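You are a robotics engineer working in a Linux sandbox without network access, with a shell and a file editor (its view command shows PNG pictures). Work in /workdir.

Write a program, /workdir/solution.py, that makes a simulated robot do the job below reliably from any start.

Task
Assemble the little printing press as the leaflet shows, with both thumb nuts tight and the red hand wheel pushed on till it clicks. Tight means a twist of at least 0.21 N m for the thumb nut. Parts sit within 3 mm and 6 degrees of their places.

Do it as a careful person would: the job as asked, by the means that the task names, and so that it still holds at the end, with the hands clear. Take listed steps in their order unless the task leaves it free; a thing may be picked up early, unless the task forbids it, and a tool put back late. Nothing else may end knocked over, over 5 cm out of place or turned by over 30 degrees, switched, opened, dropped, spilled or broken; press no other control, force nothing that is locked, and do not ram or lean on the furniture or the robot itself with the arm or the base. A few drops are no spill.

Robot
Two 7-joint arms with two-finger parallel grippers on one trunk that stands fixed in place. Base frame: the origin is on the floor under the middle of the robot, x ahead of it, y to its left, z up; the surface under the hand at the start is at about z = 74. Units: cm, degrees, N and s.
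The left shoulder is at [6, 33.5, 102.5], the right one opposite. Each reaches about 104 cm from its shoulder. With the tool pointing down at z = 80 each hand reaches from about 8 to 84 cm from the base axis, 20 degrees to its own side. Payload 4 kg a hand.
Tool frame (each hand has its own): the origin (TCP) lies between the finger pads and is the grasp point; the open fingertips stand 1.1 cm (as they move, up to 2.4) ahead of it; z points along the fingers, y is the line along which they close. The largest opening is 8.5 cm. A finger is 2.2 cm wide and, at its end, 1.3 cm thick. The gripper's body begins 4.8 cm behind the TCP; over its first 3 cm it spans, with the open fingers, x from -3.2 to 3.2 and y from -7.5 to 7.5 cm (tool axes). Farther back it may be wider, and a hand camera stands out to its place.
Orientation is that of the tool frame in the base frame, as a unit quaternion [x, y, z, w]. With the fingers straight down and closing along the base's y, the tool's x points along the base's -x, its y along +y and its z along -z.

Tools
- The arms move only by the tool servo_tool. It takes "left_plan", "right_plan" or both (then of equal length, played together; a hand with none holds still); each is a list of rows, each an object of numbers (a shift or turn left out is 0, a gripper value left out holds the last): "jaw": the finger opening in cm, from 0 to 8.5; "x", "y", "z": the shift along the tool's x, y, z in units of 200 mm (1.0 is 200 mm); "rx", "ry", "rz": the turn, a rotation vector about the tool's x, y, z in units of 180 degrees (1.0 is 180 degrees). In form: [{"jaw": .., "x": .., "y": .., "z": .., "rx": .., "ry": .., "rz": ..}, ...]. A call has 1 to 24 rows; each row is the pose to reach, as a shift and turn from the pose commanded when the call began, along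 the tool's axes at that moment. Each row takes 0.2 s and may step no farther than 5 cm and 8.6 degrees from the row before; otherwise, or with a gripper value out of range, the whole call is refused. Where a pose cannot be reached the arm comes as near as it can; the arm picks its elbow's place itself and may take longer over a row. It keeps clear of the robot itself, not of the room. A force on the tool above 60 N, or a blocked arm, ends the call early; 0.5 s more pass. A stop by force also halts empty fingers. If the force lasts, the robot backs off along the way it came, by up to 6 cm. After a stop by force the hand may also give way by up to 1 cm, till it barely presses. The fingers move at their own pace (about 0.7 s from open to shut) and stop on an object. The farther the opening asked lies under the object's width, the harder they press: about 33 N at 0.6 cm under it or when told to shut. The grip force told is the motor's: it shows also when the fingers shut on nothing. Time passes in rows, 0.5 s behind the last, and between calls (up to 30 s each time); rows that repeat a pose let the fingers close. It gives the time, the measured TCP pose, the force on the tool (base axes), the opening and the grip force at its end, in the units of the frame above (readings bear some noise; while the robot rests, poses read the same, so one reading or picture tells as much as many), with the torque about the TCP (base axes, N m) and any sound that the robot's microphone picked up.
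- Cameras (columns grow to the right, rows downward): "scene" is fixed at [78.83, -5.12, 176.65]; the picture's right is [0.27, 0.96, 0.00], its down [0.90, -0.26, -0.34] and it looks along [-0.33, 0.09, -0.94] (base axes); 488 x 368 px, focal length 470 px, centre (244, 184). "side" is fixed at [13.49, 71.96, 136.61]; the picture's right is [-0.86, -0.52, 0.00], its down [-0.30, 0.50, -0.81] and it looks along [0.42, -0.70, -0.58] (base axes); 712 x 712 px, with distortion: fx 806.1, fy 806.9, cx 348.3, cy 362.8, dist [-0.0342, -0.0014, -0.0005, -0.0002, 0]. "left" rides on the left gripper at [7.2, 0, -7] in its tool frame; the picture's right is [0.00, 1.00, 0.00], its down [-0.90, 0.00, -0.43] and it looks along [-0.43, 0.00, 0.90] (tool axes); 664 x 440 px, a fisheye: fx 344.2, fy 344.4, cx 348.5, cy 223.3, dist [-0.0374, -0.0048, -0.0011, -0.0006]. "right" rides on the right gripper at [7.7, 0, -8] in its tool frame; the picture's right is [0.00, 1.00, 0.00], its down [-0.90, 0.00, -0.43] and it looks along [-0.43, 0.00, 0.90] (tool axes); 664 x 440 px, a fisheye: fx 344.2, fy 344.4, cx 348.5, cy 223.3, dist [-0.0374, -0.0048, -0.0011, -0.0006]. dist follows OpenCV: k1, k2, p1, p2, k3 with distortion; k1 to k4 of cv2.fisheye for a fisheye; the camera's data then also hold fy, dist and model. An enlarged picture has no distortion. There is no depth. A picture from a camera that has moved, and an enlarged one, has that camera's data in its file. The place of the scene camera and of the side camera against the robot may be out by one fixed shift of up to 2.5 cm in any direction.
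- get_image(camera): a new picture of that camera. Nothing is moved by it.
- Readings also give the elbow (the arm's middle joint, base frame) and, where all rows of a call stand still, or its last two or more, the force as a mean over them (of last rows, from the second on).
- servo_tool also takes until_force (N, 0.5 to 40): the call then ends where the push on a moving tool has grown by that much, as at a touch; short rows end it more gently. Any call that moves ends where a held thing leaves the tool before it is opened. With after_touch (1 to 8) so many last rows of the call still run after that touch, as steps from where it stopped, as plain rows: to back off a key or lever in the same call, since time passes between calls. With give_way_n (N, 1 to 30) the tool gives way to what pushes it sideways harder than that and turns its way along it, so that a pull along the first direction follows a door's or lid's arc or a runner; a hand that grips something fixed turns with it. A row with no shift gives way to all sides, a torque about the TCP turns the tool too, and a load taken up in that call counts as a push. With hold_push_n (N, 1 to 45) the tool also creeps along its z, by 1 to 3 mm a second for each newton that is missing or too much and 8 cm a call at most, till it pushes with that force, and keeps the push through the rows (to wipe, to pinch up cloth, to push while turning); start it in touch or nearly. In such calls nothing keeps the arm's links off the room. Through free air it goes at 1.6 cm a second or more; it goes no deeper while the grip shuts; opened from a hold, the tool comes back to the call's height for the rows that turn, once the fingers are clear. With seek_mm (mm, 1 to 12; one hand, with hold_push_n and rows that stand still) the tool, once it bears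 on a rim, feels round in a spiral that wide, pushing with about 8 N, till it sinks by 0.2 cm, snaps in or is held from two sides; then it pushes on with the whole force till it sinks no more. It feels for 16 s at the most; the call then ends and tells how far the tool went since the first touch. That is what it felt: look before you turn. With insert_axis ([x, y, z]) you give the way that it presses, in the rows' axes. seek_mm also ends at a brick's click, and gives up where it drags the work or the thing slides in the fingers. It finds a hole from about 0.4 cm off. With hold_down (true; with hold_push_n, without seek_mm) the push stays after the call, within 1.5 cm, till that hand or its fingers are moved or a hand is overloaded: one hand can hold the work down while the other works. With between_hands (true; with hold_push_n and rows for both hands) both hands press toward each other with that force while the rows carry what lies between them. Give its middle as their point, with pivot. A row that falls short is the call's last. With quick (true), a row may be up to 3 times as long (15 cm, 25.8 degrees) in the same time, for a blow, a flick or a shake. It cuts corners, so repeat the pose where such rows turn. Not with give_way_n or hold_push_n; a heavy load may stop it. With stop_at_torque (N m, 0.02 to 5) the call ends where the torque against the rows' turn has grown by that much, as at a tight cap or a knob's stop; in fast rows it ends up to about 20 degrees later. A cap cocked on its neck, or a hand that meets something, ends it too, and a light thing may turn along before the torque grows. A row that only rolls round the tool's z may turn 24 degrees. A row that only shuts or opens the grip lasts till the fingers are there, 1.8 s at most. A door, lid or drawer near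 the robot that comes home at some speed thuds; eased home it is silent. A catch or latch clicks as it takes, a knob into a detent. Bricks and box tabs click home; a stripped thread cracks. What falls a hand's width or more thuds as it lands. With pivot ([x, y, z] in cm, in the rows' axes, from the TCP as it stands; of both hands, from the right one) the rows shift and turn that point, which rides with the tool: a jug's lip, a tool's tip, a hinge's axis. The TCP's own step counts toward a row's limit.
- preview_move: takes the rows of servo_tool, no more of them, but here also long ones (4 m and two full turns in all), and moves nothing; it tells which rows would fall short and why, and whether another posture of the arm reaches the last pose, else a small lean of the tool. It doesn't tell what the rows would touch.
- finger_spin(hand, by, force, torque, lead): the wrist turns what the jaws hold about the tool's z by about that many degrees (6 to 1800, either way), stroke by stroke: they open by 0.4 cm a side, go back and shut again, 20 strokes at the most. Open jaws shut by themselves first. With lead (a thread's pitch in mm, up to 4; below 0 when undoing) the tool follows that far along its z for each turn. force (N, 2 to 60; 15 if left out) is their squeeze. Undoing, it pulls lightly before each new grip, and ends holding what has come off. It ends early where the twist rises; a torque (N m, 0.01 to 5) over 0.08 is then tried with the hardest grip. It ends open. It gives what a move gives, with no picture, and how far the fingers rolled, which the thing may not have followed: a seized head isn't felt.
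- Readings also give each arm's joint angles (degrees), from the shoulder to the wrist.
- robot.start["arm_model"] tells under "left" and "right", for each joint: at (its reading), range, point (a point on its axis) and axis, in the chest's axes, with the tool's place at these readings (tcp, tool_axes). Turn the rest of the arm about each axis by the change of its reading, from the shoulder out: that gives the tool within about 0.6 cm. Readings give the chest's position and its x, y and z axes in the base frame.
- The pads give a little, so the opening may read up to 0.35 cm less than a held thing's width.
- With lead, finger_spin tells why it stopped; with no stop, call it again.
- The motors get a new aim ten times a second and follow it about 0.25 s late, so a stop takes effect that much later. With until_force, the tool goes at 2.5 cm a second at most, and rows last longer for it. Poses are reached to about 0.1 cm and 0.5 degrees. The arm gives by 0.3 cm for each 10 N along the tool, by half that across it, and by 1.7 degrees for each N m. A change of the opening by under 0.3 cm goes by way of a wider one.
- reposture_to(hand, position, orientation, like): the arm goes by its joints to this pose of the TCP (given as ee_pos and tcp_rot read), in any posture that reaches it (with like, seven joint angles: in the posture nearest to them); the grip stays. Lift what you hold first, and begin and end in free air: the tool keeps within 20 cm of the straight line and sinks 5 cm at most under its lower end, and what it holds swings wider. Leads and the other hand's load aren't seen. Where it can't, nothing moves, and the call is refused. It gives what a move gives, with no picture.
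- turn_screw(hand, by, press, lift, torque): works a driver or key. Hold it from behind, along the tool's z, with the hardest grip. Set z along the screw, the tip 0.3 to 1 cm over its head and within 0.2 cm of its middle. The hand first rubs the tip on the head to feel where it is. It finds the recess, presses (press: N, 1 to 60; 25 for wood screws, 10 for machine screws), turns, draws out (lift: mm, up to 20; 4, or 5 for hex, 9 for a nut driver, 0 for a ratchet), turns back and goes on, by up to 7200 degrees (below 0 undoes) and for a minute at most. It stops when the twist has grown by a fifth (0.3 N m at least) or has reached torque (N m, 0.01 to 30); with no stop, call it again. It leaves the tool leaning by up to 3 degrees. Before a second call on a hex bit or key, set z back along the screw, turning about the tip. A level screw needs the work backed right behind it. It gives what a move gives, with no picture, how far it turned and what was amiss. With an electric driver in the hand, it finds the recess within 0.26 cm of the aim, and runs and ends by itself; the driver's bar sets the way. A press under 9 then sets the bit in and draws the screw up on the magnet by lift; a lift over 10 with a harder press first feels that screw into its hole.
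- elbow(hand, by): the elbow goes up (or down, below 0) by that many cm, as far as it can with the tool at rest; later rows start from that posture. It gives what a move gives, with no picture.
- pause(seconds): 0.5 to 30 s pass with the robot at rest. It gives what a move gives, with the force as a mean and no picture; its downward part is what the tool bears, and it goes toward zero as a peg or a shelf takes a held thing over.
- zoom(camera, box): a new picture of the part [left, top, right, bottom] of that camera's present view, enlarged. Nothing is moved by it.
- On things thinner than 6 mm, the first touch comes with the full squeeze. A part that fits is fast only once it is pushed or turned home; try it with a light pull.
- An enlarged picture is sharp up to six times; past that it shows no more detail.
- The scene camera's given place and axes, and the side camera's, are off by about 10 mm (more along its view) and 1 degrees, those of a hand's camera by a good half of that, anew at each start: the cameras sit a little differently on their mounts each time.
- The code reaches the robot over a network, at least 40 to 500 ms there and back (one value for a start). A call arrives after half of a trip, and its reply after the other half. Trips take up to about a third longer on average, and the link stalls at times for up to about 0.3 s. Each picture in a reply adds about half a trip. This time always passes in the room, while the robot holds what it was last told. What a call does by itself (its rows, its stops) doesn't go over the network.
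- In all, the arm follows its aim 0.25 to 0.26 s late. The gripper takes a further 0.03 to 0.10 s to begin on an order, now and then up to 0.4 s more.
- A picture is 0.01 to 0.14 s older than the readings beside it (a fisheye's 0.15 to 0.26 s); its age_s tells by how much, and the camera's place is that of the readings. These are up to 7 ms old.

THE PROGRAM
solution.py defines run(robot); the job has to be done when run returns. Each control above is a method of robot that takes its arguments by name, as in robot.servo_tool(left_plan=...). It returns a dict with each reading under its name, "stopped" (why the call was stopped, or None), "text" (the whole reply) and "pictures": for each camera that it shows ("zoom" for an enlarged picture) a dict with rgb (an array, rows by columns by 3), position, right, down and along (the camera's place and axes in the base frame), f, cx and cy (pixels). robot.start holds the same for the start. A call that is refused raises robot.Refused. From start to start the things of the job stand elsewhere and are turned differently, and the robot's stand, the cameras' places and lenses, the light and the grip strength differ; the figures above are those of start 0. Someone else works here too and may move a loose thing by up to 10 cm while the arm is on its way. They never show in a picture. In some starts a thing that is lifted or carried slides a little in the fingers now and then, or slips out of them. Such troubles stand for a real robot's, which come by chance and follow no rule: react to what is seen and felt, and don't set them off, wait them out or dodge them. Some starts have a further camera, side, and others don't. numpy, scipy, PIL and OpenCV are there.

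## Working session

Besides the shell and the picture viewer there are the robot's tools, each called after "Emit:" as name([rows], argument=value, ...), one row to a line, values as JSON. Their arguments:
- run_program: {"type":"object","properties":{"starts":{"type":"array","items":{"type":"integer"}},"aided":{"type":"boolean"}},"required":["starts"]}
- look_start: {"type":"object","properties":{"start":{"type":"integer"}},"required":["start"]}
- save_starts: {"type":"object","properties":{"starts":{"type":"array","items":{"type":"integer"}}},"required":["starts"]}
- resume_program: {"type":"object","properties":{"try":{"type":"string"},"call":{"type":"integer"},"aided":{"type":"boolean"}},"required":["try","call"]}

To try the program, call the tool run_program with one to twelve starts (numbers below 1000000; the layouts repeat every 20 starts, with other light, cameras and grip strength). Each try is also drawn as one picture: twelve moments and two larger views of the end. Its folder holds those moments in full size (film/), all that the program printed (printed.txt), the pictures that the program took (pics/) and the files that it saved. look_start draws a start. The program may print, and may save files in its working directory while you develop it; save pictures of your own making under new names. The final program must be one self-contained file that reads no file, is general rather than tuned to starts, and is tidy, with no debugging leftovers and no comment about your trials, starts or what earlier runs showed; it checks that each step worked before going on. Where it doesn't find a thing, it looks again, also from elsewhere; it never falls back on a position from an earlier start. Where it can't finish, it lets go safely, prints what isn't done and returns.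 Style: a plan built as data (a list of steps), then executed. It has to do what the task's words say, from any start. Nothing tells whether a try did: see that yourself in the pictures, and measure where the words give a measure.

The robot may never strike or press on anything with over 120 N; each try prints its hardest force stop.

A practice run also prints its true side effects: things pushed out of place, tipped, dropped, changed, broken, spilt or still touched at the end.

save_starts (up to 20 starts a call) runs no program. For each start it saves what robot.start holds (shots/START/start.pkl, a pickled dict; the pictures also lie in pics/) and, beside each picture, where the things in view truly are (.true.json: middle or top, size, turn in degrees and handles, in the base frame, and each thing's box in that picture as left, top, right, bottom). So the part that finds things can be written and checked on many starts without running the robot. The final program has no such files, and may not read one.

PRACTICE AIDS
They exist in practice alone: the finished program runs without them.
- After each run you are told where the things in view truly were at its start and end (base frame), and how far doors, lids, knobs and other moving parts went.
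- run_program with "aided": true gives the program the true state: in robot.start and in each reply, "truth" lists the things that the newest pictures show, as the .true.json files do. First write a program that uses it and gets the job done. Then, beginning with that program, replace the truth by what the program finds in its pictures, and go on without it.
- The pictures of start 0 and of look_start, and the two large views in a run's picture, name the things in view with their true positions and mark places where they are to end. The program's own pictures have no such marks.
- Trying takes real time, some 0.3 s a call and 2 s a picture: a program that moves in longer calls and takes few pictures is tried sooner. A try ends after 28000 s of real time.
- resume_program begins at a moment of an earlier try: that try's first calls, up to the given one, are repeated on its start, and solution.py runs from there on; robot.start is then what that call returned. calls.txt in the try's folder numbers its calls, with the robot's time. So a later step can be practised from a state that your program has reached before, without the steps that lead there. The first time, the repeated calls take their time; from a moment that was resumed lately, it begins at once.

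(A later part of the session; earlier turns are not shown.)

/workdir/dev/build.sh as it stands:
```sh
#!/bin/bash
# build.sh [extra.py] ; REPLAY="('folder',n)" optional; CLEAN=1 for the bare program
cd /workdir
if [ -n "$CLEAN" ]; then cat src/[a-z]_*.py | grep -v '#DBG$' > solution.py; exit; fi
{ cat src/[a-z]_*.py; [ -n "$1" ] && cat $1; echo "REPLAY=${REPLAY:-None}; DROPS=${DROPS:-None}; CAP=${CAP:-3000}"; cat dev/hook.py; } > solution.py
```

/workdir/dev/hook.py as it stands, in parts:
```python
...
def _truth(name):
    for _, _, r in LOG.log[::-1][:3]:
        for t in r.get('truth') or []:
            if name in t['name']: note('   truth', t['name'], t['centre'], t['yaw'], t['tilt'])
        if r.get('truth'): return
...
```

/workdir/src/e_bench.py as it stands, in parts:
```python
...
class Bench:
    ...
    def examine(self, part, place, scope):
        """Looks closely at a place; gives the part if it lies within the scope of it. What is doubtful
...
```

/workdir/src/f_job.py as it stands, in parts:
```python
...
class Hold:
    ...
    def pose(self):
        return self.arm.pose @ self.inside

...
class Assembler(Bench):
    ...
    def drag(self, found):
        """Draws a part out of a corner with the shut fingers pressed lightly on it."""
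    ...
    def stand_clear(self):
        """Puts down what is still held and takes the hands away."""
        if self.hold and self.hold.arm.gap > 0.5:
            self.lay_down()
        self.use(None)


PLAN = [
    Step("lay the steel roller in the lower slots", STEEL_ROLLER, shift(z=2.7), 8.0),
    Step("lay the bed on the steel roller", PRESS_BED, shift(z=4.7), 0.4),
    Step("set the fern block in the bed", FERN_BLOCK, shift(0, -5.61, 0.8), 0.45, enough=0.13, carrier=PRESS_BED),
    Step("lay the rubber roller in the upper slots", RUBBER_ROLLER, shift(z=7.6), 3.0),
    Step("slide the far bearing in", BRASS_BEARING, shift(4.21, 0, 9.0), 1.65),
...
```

```bash
cd /workdir; sed -n 261,500p src/f_job.py; cat dev/hook.py
```

```text
        if not self.refit_frame(view) and not hold.frame_checked:
            hold.chances, hold.frame_checked = hold.chances + 1, True
            self.find_frame(next(other for other in self.arms if other is not arm))
            raise Setback("the press frame had to be looked for")
        return self.seat(step) @ twin @ inv(hold.inside)

    def feed(self, step, tool, enough):
        """Moves the held part in under a force guard, feeling for the way where it catches, until it
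        is no farther than enough from its place."""
        arm, way_in = self.hold.arm, self.way_in(step)
        arm.settle(self.before(step, step.entry + 0.7) @ tool, 0.1)
        arm.settle(self.before(step, step.entry + 0.25) @ tool)
        note("entry", (arm.pose - self.before(step, step.entry + 0.25) @ tool)[:3, 3], angle(arm.pose, tool), arm.joints) #DBG
        for force in (4, 8, 0, 8, 0):
            if force:
                if (tool - arm.pose)[:3, 3] @ way_in < 1.2 or not arm.move(self.before(step, 0.7) @ tool, 0.16, until_force=force)["stopped"]:
                    reply = arm.move(self.before(step, -0.4) @ tool, 0.08, until_force=force)
            else:
                reply = arm.servo([{}] * 3, hold_push_n=10, seek_mm=3, insert_axis=(way_in @ arm.pose[:3, :3]).tolist())
                tool = pose((arm.pose - tool)[:3, 3] - (arm.pose - tool)[:3, 3] @ way_in * way_in) @ tool
                note(reply["text"]) #DBG
            left = (tool - arm.pose)[:3, 3] @ way_in
            note("fed", force, left, (arm.pose - tool)[:3, 3], arm.reading("ft_force"), arm.readings.get("heard")) #DBG
            if left < enough:
                return
        arm.move(self.before(step, step.entry + 1) @ tool, 0.5)
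        raise Setback(f"the {step.part.name} caught on its way in")

    def let_go(self, rise=3.0):
        """Opens the fingers and draws them back; gives the pose in which the part was left."""
        hold, self.hold = self.hold, None
        left_at = hold.pose
        self.last_seen = left_at[:3, 3]
        hold.arm.set_jaw(hold.width + LET_GO_OPENING)
        hold.arm.travel([route(hold.arm.pose, hold.arm.pose @ shift(z=-rise), 1.0)])
        return left_at

    def set_in(self, step):
        self.feed(step, self.bring(step), step.enough - 0.03)
        return self.let_go()

    def push_on(self, step):
        """Pushes the wheel on to its journal until it clicks."""
        arm, tool = self.hold.arm, self.bring(step)
        arm.sounds.clear()
        self.feed(step, tool, 0.6)
        for force in (6, 10, 14):
            if not arm.sounds:
                arm.move(self.before(step, -0.3) @ tool, 0.08, until_force=force)
                note("push", force, (arm.pose - tool)[:3, 3], arm.reading("ft_force"), arm.sounds) #DBG
        if not arm.sounds:
            arm.move(self.before(step, step.entry + 1) @ tool, 0.3)
            raise Setback("the hand wheel did not click")
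        return self.let_go(4.5)

    def confirm(self, step, arm, T, views=()):
        """Checks by eye that a part left at about this pose sits in its place, and takes it into the press."""
        part, seat = step.part, self.seat(step)
        views = [*views, arm.look(seat[:3, 3], part.shape.radius + 1, self.press)]
        expected = min((seat @ twin for twin in part.equals), key=lambda twin: angle(twin, T))
        guess = pose(seat[:3, 3], (T if part.axle == "z" else expected)[:3, :3])
        guesses = (self.before(step, short) @ guess @ shift(y=aside) @ turn(axis, lean)
                   for short, aside, axis, lean in MISSEATINGS)
        T, score = best_fit(part.shape, guesses, views, (1, 1, 5, 4, 4, 1))
        note("confirm", part.name, (T - seat)[:3, 3], part.skew(T, seat), score) #DBG
        if score < 0.35 or self.remaining(step, T) > IN_PLACE:
            self.find_frame(arm)
            raise Setback(f"the {part.name} does not sit in its place")
        self.seated.append((part, inv(self.frame) @ pose(np.r_[T[:2, 3], seat[2, 3]], expected[:3, :3])))
        self.remap()

    def tighten(self, step, arm, T, views=()):
        """Runs a nut that stands on its stud down until it is tight."""
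        width = step.part.grips[0].width
        centre = np.r_[self.seat(step)[:2, 3], T[2, 3] - 0.2 + fingertip(width)]
        grasps = sorted((pose(centre) @ turn("z", heading(T) + yaw) @ DOWN for yaw in range(0, 360, 30)),
                        key=lambda grasp: angle(grasp, arm.pose))
        options = [(way, grasp) for grasp in grasps for way in self.ways(shift(z=2.5) @ grasp, width + SPARE_OPENING)]
        if not options:
            raise Setback("the thumb nut is out of reach")
        way, grasp = min(options, key=lambda option: option[0].parks_first)
        arm = way.arm
        self.go(way, width + SPARE_OPENING)
        try:
            arm.travel([route(arm.pose, grasp, 0.4)], until_force=5)
            arm.settle(grasp, 0.07)
            for _ in range(6):
                reply = arm.command("finger_spin", hand=arm.name, by=1080, lead=THREAD_PITCH, torque=TIGHTENING_TWIST)
                note("spun", arm.pose[:3, 3], reply.get("fingers rolled"), arm.reading("ft_force"), arm.joints, reply["stopped"], reply.get("heard")) #DBG
                if reply["stopped"] and self.holds_fast(arm, width):
                    break
            else:
                raise Setback("the thumb nut does not come tight")
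        finally:
            arm.set_jaw(width + SPARE_OPENING)
            arm.move(shift(z=3) @ arm.pose)
        self.confirm(step, arm, arm.pose @ DOWN)

    def holds_fast(self, arm, width):
        """Twists the nut between the open fingers in small steps; tells whether it withstands the twist."""
        arm.roll(-36, rows=5)
        arm.set_jaw(0)
        if abs(arm.gap - width) > 0.35:
            raise Setback("the thumb nut is not on its stud")
        twists = [0.0, 0.0]
        while len(twists) < 22 and np.mean(sorted(twists)[-2:]) < 0.9 * TIGHTENING_TWIST:
            arm.roll(2)
            twists.append(arm.reading("torque")[2])
        note("twists", twists, arm.gap, arm.sounds) #DBG
        arm.set_jaw(width + SPARE_OPENING)
        return np.mean(sorted(twists)[-2:]) >= 0.9 * TIGHTENING_TWIST

    def awkwardness(self, part, T, clutter):
        """A cost for how hard it will be to take a part that lies on its side from the side of its top."""
        top = part.top(T)
        if not 30 < tilt(top) < 150:
            return 0.0
        tool = pose(T[:3, 3]) @ turn("z", np.degrees(np.arctan2(top[1], top[0]))) @ turn("y", 45) @ DOWN @ shift(z=-3.5)
        tool = tool @ turn("z", 180 * (tool[2, 0] < 0))
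        free = self.fits(tool, 4.0, SPARE_OPENING) and any(arm.reaches(tool) for arm in self.arms)
        return 40 * (not free) + 15 * abs(top[0]) + clutter.cost(apply(tool, sparse_hand_points(5.4)))

    def lay_poses(self):
        """Poses of the tool that lay the held part on a free spot of the board, the best first: as nearly
        upright as the hand allows, and away from where taking it has been tried."""
        hold = self.hold
        part, clutter = hold.part, Clutter(self.recent + self.survey, self.board)
        ring = np.vstack([lathe([(0.3, r)], sides=int(6 * r) + 1) for r in np.arange(0.0, part.shape.radius + 3.5, 1.0)])
        spots = [(300 * clutter.at(spot + ring).mean() + 0.2 * norm(spot - hold.pose[:3, 3])
                  + 15 * sum(norm(spot - tool[:3, 3]) < 6 for tool in self.tried), spot)
                 for spot in apply(self.board, box(np.arange(-6, 15, 2), np.arange(-32, 33, 2), [0]))
                 if self.terrain.clears(spot + ring)]
        fingers = sparse_hand_points(min(8.5, hold.width + LET_GO_OPENING))
        for _, up in part.rests(hold.pose, inv(hold.inside), hold.width):
            rest, options = shift(z=-(part.shape.corners @ up).min()) @ aligning(up, UP), []
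            for (cost, spot), swing in product(sorted(spots, key=lambda pair: pair[0])[:60], range(-135, 181, 45)):
                T = pose(spot) @ turn("z", heading(hold.pose @ inv(rest)) + swing) @ rest
                tool = T @ inv(hold.inside)
                if hold.arm.reaches(tool) and self.fits(shift(z=0.5) @ tool, hold.width, LET_GO_OPENING):
                    cost += abs(swing) / 45 + clutter.cost(apply(tool, fingers)) + self.awkwardness(part, T, clutter)
                    options.append((cost, tool))
            yield from (tool for _, tool in sorted(options, key=lambda pair: pair[0]))

    def lay_down(self):
        hold = self.hold
        arm = hold.arm
        self.use(arm)
        for tool in self.lay_poses():
            way = self.way_round(arm, shift(z=2) @ tool, hold.width, hold.load)
            if way:
                arm.travel(way.legs[:2])
                arm.travel([route(arm.pose, shift(z=2) @ tool, 0.5)], until_force=8)
                arm.move(shift(z=-0.5) @ tool, 0.12, until_force=4)
                note("laid", hold.pose[:3, 3], tilt(hold.pose[:3, 2]), (arm.pose - tool)[:3, 3], tilt(-arm.pose[:3, 2])) #DBG
                return self.let_go()
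        raise Setback(f"there is no room to lay the {hold.part.name} down")

    def attempt(self, step):
        """Takes a step on from wherever it stands; tells whether it is done."""
        if self.hold and self.hold.arm.gap < 0.5:
            self.last_seen, self.hold, self.lost = self.hold.pose[:3, 3], None, True
        if not self.hold:
            found = self.locate(step.part, self.last_seen, self.lost)
            self.last_seen, self.lost = found.pose[:3, 3], False
            if self.remaining(step, found.pose) < step.enough:
                getattr(self, step.finish)(step, self.active, found.pose, found.views)
                return True
            self.pick(step, found)
        if not self.hold.chances:
            self.lay_down()
            return False
        self.hold.chances -= 1
        arm = self.hold.arm
        getattr(self, step.finish)(step, arm, getattr(self, step.action)(step))
        return True

    def carry_out(self, step):
        """Does one step, trying again after each setback."""
        self.last_seen, self.tried, self.reference = None, [], self.overview()
        for _ in range(ATTEMPTS):
            try:
                if self.attempt(step):
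                    return
            except (Setback, self.refused) as setback:
                print(f"{step.words}: {setback}")
                note("SETBACK", setback, [arm.pose[:3, 3] for arm in self.arms if arm is self.active]) #DBG
                self.arms[0].command("pause", seconds=1)
        raise DeadEnd("it did not work in several tries")

    def stand_clear(self):
        """Puts down what is still held and takes the hands away."""
        if self.hold and self.hold.arm.gap > 0.5:
            self.lay_down()
        self.use(None)


PLAN = [
    Step("lay the steel roller in the lower slots", STEEL_ROLLER, shift(z=2.7), 8.0),
    Step("lay the bed on the steel roller", PRESS_BED, shift(z=4.7), 0.4),
    Step("set the fern block in the bed", FERN_BLOCK, shift(0, -5.61, 0.8), 0.45, enough=0.13, carrier=PRESS_BED),
    Step("lay the rubber roller in the upper slots", RUBBER_ROLLER, shift(z=7.6), 3.0),
    Step("slide the far bearing in", BRASS_BEARING, shift(4.21, 0, 9.0), 1.65),
    Step("slide the near bearing in", BRASS_BEARING, shift(-4.21, 0, 9.0), 1.65),
    Step("set the top plate on the studs", TOP_PLATE, shift(z=10.35), 2.5),
    Step("screw the far thumb nut tight", THUMB_NUT, shift(4.2, 2, 11.7), 1.5, finish="tighten", enough=1.15),
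    Step("screw the near thumb nut tight", THUMB_NUT, shift(-4.2, -2, 11.7), 1.5, finish="tighten", enough=1.15),
    Step("push the hand wheel on", HAND_WHEEL, shift(-7.1, 0, 7.6), 1.9, "push_on", way_in=(1, 0, 0)),
]


def run(robot):
    assembler, left = Assembler(robot), list(PLAN)
    try:
        assembler.prepare()
        while left:
            note("STEP", left[0].words) #DBG
            assembler.carry_out(left[0])
            left.pop(0)
    except (Setback, DeadEnd, robot.Refused) as setback:
        print(f"Giving up: {setback}")
    try:
        assembler.stand_clear()
    except (Setback, robot.Refused) as setback:
        print(f"The hands could not be taken away: {setback}")
    print("Not done: " + "; ".join(step.words for step in left) if left else "The press is assembled.")

# ---- development harness
import pickle as _pk, traceback as _tb, time as _tm, glob as _gl, json as _js
def _entries(fn):
    with open(fn, 'rb') as f:
        while True:
            try: yield _pk.load(f)
            except EOFError: return
class _Log:
    def __init__(s, robot, replay=None):
        s.r, s.Refused, s.start, s.log, s.n, s.count, s.f = robot, robot.Refused, robot.start, [], 0, 0, open('log.pkl', 'wb')
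        if replay:
            s.replay, s.count = _entries(replay[0] + '/log.pkl'), replay[1]
            s.start = next(s.replay)
        _pk.dump(s.start, s.f)
    def __getattr__(s, name):
        def call(**kw):
            s.n += 1
            if s.n <= s.count:
                n0, k0, packed = next(s.replay)
                assert n0 == name, (s.n, n0, name)
                r = dict(packed, pictures={c: dict(p, rgb=cv2.imdecode(p['rgb'], 1)) for c, p in packed['pictures'].items()})
            else:
                try: r = getattr(s.r, name)(**kw)
                except s.Refused:
                    s.n -= 1
                    raise
                if r.get('t', 0) > CAP: raise TimeoutError('time cap')
                packed = dict(r, pictures={c: dict(p, rgb=cv2.imencode('.png', p['rgb'])[1]) for c, p in r['pictures'].items()})
            _pk.dump((name, kw, packed), s.f); s.f.flush()
            s.log.append((name, None, {k: r[k] for k in ('t', 'truth') if k in r}))
            return r
        return call
_nf = open('notes.txt', 'w')
def _fm(a):
    if isinstance(a, np.ndarray): return '[' + ' '.join(_fm(float(x)) for x in a.ravel()) + ']'
    if isinstance(a, (float, np.floating)): return f'{a:.2f}'.rstrip('0').rstrip('.')
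    if isinstance(a, (list, tuple)): return '[' + ' '.join(map(_fm, a)) + ']'
    return str(a)
def note(*a):
    t = next((r['t'] for _, _, r in LOG.log[::-1] if 't' in r), 0)
    _nf.write(f'#{LOG.n} {t:.0f}s ' + ' '.join(map(_fm, a)) + '\n'); _nf.flush()
def _verdict(robot):
    th = robot.get_image(camera='scene').get('truth')
    if not th: return
    F = next(t for r in [{'truth': th}] + [r for _, _, r in LOG.log[::-1]] for t in r.get('truth') or [] if 'frame' in t['name'])
    T = shift(*F['centre'][:2], 74.6) @ turn('z', (F['yaw'] + 180) % 180 - 90)
    want = {'steel': [(0, 0, 2.7)], 'bed': [(0, 0, 4.7)], 'fern': [(0, -5.61, 5.5)], 'rubber': [(-1.2, 0, 7.6)], 'bearing': [(4.2, 0, 9), (-4.2, 0, 9)],
            'plate': [(0, 0, 10.35)], 'nut': [(4.2, 2, 11.7), (-4.2, -2, 11.7)], 'wheel': [(-7.2, 0, 7.6)]}
    out = []
    for t in th:
        for k, ps in want.items():
            if k in t['name']:
                e = norm(apply(inv(T), t['centre']) - ps, axis=1).min()
                out.append(f"{k} {e:.2f}/{t['yaw'] - F['yaw']:.0f}/{t['tilt']}")
    note('VERDICT', F['centre'], F['yaw'], '; '.join(out))
def _truth(name):
    for _, _, r in LOG.log[::-1][:3]:
        for t in r.get('truth') or []:
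            if name in t['name']: note('   truth', t['name'], t['centre'], t['yaw'], t['tilt'])
        if r.get('truth'): return
if DROPS:
    _bring, _travel, _state = Assembler.bring, Arm.travel, dict(armed=False, done=set())
    def _b(self, step):
        rng = _state.setdefault('rng', np.random.default_rng(int(LOG.start['pictures']['scene']['rgb'].sum())))
        if step.words not in _state['done']:
            _state['done'].add(step.words)
            _state['armed'] = rng.random() < DROPS.get(step.part.name, 0)
        _state['name'] = step.part.name
        try: return _bring(self, step)
        finally: _state['armed'] = False
    def _t(self, legs, *a, **k):
        if not _state['armed'] or len(legs) < 2: return _travel(self, legs, *a, **k)
        _state['armed'] = False
        poses, rng = legs[0] + legs[1], _state['rng']
        n = len(poses) if rng.random() < 0.25 else int(rng.integers(len(legs[0]), len(poses) + 1))
        self.play(legs[0])
        if n > len(legs[0]): self.play(poses[len(legs[0]):n])
        self.play(route(self.pose, self.pose @ turn('y', rng.normal() * 10) @ turn('x', rng.normal() * 10)))
        self.set_jaw(8.5); self.set_jaw(0)
        LOG.get_image(camera='scene'); note('INJECTED', self.pose[:3, 3]); _truth(_state['name'].split()[0])
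        raise Setback('injected drop')
    Assembler.bring, Arm.travel = _b, _t
_run = run
def run(robot):
    global LOG
    LOG = _Log(robot, REPLAY)
    t0 = _tm.time()
    try: _run(LOG)
    except Exception: print(_tb.format_exc())
    finally:
        try: _verdict(robot)
        except Exception: note('no verdict')
        print('calls', LOG.n, 'real', round(_tm.time() - t0), 'cpu', round(_tm.process_time()))
        print('peak MB', __import__('resource').getrusage(0).ru_maxrss // 1024)
```

```bash
cd /workdir; sed -n 278,292p runs/014_start180/calls.txt | cut -c1-200; grep -n "INJECTED" -B3 -A6 runs/014_start180/notes.txt | cut -c1-220 | tail -30
cat > /tmp/res180.py <<'EOF'
RESUME=('/workdir/runs/014_start180', 5, 5, (48.0,-2.4,80.8))
EOF
cat dev/resume.py >> /tmp/res180.py; CAP=6000 dev/build.sh /tmp/res180.py; python -c "import ast;ast.parse(open('solution.py').read())"
```

```text
278 446.6 s zoom
279 450.9 s servo_tool
280 456.0 s servo_tool
281 460.0 s servo_tool
282 461.4 s servo_tool
283 463.2 s servo_tool
284 464.7 s servo_tool
285 464.8 s get_image
286 466.4 s pause
287 468.3 s servo_tool
288 477.0 s reposture_to
289 478.2 s pause
290 478.2 s get_image
291 481.6 s servo_tool
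292 482.6 s pause
91-#272 439s again [0 -0 0.02] 0.77
92-#275 444s shut [0.06 0.04 -0.11] 2.13 [-0.6 0.3 0]
93-#278 446s in hand [-0.07 -0.02 2.69] moved [-0.02 -0.02 -0] [-0.08 0.27 0.23] 0.8 2.13
94:#285 465s INJECTED [45.91 -0.2 91.57]
95-#285 465s    truth brass bearing [54.4 0 83.6] -90 0
96-#285 465s    truth brass bearing [48 -2.4 80.8] -174 90
97-#285 465s SETBACK injected drop [[45.91 -0.2 91.57]]
98-#288 477s parked right [33.97 -47.99 112] [-9.8 -0.3 18.8 93.2 -0.1 86.8 28.4]
99-#290 478s   change [48.45 -3.04 80.72] 337
100-#290 478s   change [66.75 -5.74 75.47] 374
```

Emit:
resume_program(try="014_start180", call=286, aided=true)

```text
start 180: the program ran to its end; ended at 609 s after 73 calls; force stops 0; side effects: none; picture: runs/015_start180/film.png
truly, at the start (base frame, cm): steel roller middle [48.2, 17.0, 76.6], turned -90.0 degrees; rubber roller middle [47.0, -17.0, 76.8], turned -90.0 degrees; press bed middle [57.0, 37.6, 75.1], turned 83.0 degrees; fern printing block middle [40.9, 5.7, 75.3], turned 87.0 degrees; brass bearing middle [62.7, -2.6, 75.4], turned -170.0 degrees; brass bearing middle [66.6, -5.7, 75.4], turned 23.0 degrees; top plate middle [63.7, -26.9, 75.1], turned 0.0 degrees; thumb nut middle [71.4, 29.0, 74.9], turned -129.0 degrees; thumb nut middle [45.0, -39.8, 74.9], turned -16.0 degrees; red hand wheel middle [44.6, -25.0, 77.9], turned -90.0 degrees; hand press frame middle [50.2, 0.0, 80.8], turned -90.0 degrees; beige project board middle [54.2, 0.0, 75.4], turned -90.0 degrees
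truly, at the end (base frame, cm): steel roller middle [50.1, -0.1, 77.3], turned -90.0 degrees; rubber roller middle [48.9, 0.0, 82.2], turned -90.0 degrees; press bed middle [50.1, -0.1, 79.3], turned -90.0 degrees; fern printing block middle [50.1, -5.7, 80.1], turned -90.0 degrees; brass bearing middle [54.4, 0.0, 83.6], turned -90.0 degrees; brass bearing middle [46.0, 0.0, 83.6], turned -90.0 degrees; top plate middle [63.7, -26.9, 75.1], turned 0.0 degrees; thumb nut middle [71.4, 29.0, 74.9], turned -129.0 degrees; thumb nut middle [45.0, -39.8, 74.9], turned -16.0 degrees; red hand wheel middle [44.6, -25.0, 77.9], turned -90.0 degrees
calls 72 real 193 cpu 36
peak MB 370
```

```bash
cd /workdir; cut -c1-230 runs/015_start180/notes.txt
```

```text
#3 473s parked left [34.05 48.02 111.96] [-26.3 0.5 2 92.5 0.2 86.9 28.1]
#6 486s parked right [33.97 -47.97 111.98] [-2.5 -0.4 26.2 93.3 -0.1 86.9 28.7]
#6 486s STEP slide the near bearing in
#16 495s examined bearing [48 -2.4 80.8] [48.38 -4.07 81.57] 157.7 178.27 0.82 right [15.2 32.6 -21.4 86.5 10.6 65.7 -38.2]
#16 495s grasps 0 []
#16 495s grasps 7 [83.68 84.56 84.56 87.28 87.28 93.28 93.28]
#16 495s grasp right [49.39 -4.91 83.99] 138.09 28.6 2.1 2.7 False 83.68
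#19 502s again [-0 -0 -0] 0.65
#22 506s shut [-0.01 -0.04 -0.03] 2.12 [0.7 -0.1 0.2]
#25 509s in hand [-0.01 -0.04 2.78] moved [-0 -0.04 -0.02] [-0.31 -0.65 -0.38] 0.78 2.12
#29 525s laid [64.2 -2.12 75.59] 89.9 [0.04 -0.04 -0.07] 60.95
#40 535s examined bearing [64.2 -2.12 75.59] [64.21 -2.16 75.6] -174.79 89.42 0.68 right [10.4 65.3 -60.3 45.4 52.5 88.6 44.1]
#40 535s grasps 2 [13.75 19.75]
#40 535s grasp left [64.05 0.21 77] 94.86 59.42 2.1 3.5 True 13.75
#42 564s parked right [33.98 -47.97 112.01] [-28.7 0.4 -0.4 92.5 0.1 87 28.1]
#48 572s again [0.01 0.01 -0.08] 0.73
#51 576s shut [-0.08 -0.02 -0.05] 2.11 [-0.1 0.7 0.7]
#54 579s in hand [0.08 0.01 2.83] moved [-0.01 0.01 0.02] [-0.06 0.22 0.39] 0.81 2.11
#59 587s in hand [0.09 0.01 2.81] moved [0.01 -0 -0.03] [-0.32 3.16 -0.2] 0.75 2.07
#59 587s refit [-0.01 -0.05 -0] 0.14 0.7
#64 593s entry [0.07 -0.03 0.04] 0.44 [57.7 58.3 14 52.5 10.6 95.1 40.9]
#66 598s fed 4 -0.06 [-0.03 0.1 -0.06] [1.3 2.5 1.2] None
#70 602s confirm bearing [-0.01 -0.04 -0.01] 0.52 0.85
#72 609s parked left [34.01 47.99 112.02] [-15.9 0.2 12.7 92.6 -0.2 87.2 28.7]
#72 609s VERDICT [50.2 0 80.8] -90 steel 0.14/0/90; rubber 0.10/0/90; bed 0.14/0/0; fern 0.13/0/0; bearing 0.00/0/1; bearing 0.00/0/2; plate 31.67/90/0; nut 33.88/-39/3; nut 39.49/74/4; wheel 25.42/0/90
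```

```bash
cd /workdir; cat > /tmp/res180.py <<'EOF'
RESUME=('/workdir/runs/014_start180', 5, 5, None)
def scenario(B):
    step = PLAN[5]
    near = np.array((48.0,-2.4,80.8))
    for k in range(2):
        found = B.examine(step.part, near, 1.8)
        _truth('bearing')
        B.last_seen = found.pose[:3, 3]
        B.drag(found)
        LOG.get_image(camera='scene'); _truth('bearing'); _truth('bed'); _truth('frame'); _truth('fern')
        near = B.last_seen
    B.stand_clear()
EOF
cat dev/resume.py >> /tmp/res180.py; CAP=6000 dev/build.sh /tmp/res180.py
```

```text
(no output)
```

Emit:
resume_program(try="014_start180", call=290, aided=true)

```text
start 180: the program ran to its end; ended at 578 s after 46 calls; force stops 0; side effects: none; picture: runs/016_start180/film.png
truly, at the start (base frame, cm): steel roller middle [48.2, 17.0, 76.6], turned -90.0 degrees; rubber roller middle [47.0, -17.0, 76.8], turned -90.0 degrees; press bed middle [57.0, 37.6, 75.1], turned 83.0 degrees; fern printing block middle [40.9, 5.7, 75.3], turned 87.0 degrees; brass bearing middle [62.7, -2.6, 75.4], turned -170.0 degrees; brass bearing middle [66.6, -5.7, 75.4], turned 23.0 degrees; top plate middle [63.7, -26.9, 75.1], turned 0.0 degrees; thumb nut middle [71.4, 29.0, 74.9], turned -129.0 degrees; thumb nut middle [45.0, -39.8, 74.9], turned -16.0 degrees; red hand wheel middle [44.6, -25.0, 77.9], turned -90.0 degrees; hand press frame middle [50.2, 0.0, 80.8], turned -90.0 degrees; beige project board middle [54.2, 0.0, 75.4], turned -90.0 degrees
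truly, at the end (base frame, cm): steel roller middle [50.1, -0.1, 77.3], turned -90.0 degrees; rubber roller middle [48.9, 0.0, 82.2], turned -90.0 degrees; press bed middle [50.1, -0.1, 79.3], turned -90.0 degrees; fern printing block middle [50.3, -5.7, 80.3], turned -92.0 degrees; brass bearing middle [54.4, 0.0, 83.6], turned -90.0 degrees; brass bearing middle [45.7, -5.4, 76.4], turned -77.0 degrees; top plate middle [63.7, -26.9, 75.1], turned 0.0 degrees; thumb nut middle [71.4, 29.0, 74.9], turned -129.0 degrees; thumb nut middle [45.0, -39.8, 74.9], turned -16.0 degrees; red hand wheel middle [44.6, -25.0, 77.9], turned -90.0 degrees
calls 45 real 167 cpu 38
peak MB 315
```

```bash
cd /workdir; cut -c1-230 runs/016_start180/notes.txt
```

```text
#3 485s parked left [34.05 48.02 111.96] [-26.3 0.5 2 92.5 0.2 86.9 28.1]
#5 488s parked right [34.01 -48 112.03] [-9.7 -0.2 18.8 93 -0.1 86.9 28.6]
#13 496s examined bearing [48 -2.4 80.8] [48.38 -4.08 81.54] -13.22 178.04 0.81 right [11.2 33.8 -27.9 86.4 14.2 66.2 -41.3]
#13 496s    truth brass bearing [54.4 0 83.6] -90 1
#13 496s    truth brass bearing [48.4 -4.1 81.6] -42 180
#13 496s drag right [48.38 -4.08 81.54] [-0.92 0.38 0] [48.84 -3.89 84.76] 0
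#17 509s dragged [47.88 -3.42 84.73] None [-0.6 0 3.8]
#19 510s    truth brass bearing [54.4 0 83.6] -90 1
#19 510s    truth brass bearing [45.7 -5.5 76.4] -77 90
#19 510s    truth press bed [50.1 -0.1 79.3] -90 0
#19 510s    truth hand press frame [50.2 0 80.8] -90 0
#19 510s    truth fern printing block [50.3 -5.7 80.3] -92 9
#27 516s examined bearing [47.45 -3.7 81.54] [45.7 -5.49 76.44] 12.47 89.17 0.72 right [50.1 35.6 -9.7 81.3 25.1 65 -98.9]
#35 525s examined bearing [45.7 -5.49 76.44] [45.73 -5.42 76.51] -166.44 90.67 0.66 right [49.4 22.3 -6.1 121.8 32.4 39.2 -111]
#35 525s    truth brass bearing [54.4 0 83.6] -90 1
#35 525s    truth brass bearing [45.7 -5.5 76.4] -77 90
#35 525s drag right [45.73 -5.42 76.51] [-3.97 0.52 0] [44.37 -5.8 80.17] 35
#41 570s dragged [40.63 -5.31 77.16] None [4.8 -0.2 5.5]
#43 571s    truth brass bearing [54.4 0 83.6] -90 1
#43 571s    truth brass bearing [45.7 -5.4 76.4] -77 90
#43 571s    truth press bed [50.1 -0.1 79.3] -90 0
#43 571s    truth hand press frame [50.2 0 80.8] -90 0
#43 571s    truth fern printing block [50.3 -5.7 80.3] -92 9
#45 578s parked right [34.01 -48.04 111.97] [-41.1 0.8 -12.8 92.2 0.1 86.9 28.5]
#45 578s VERDICT [50.2 0 80.8] -90 steel 0.14/0/90; rubber 0.10/0/90; bed 0.14/0/0; fern 0.24/-2/9; bearing 0.00/0/1; bearing 9.00/13/90; plate 31.67/90/0; nut 33.88/-39/3; nut 39.49/74/4; wheel 25.42/0/90
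```

View /workdir/runs/016_start180/film.png

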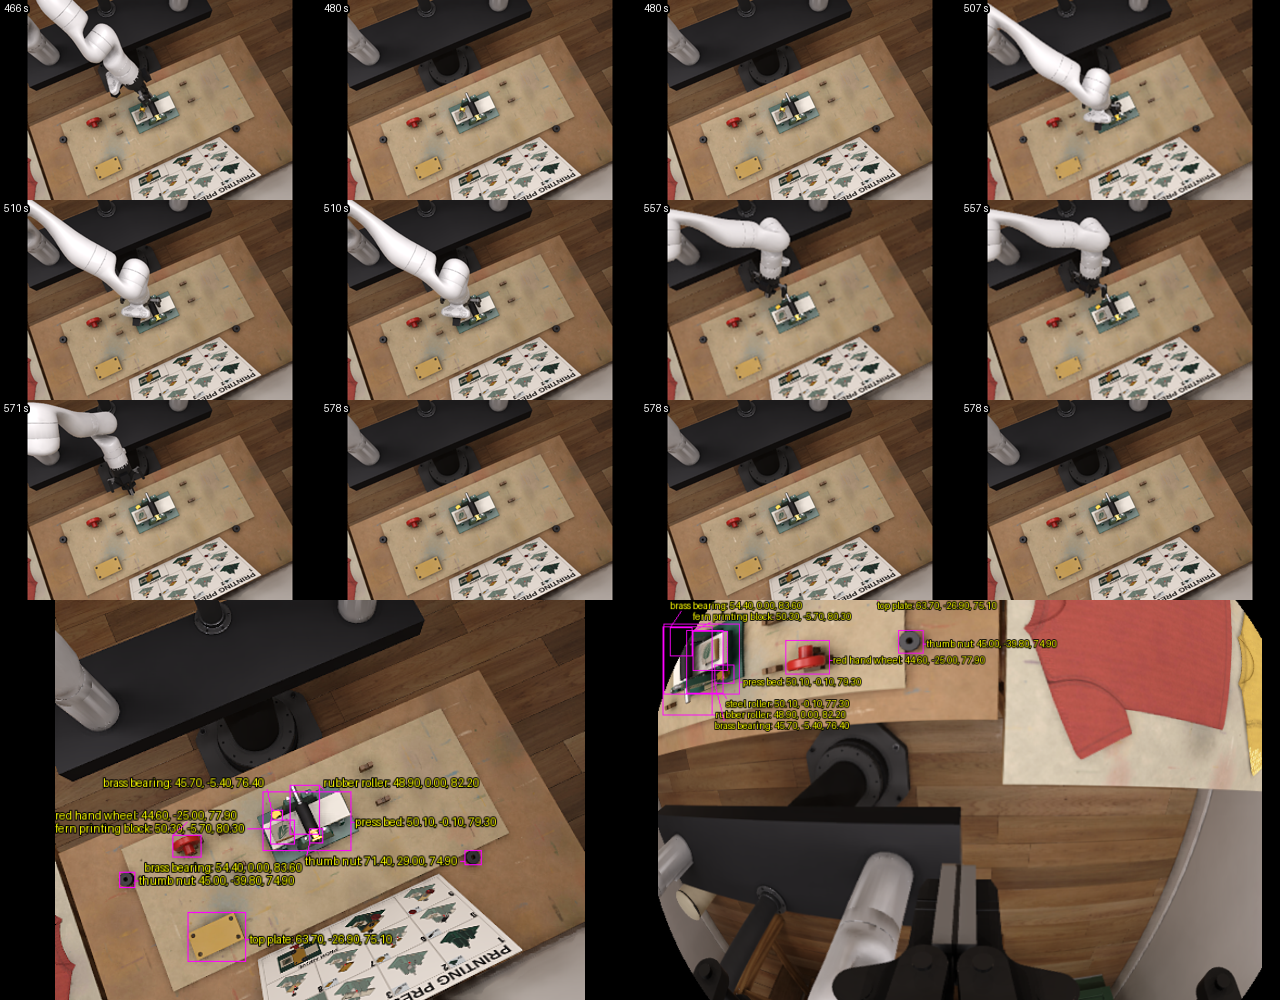

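```bash
cd /workdir; CAP=4500 dev/build.sh
```

```text
(no output)
```

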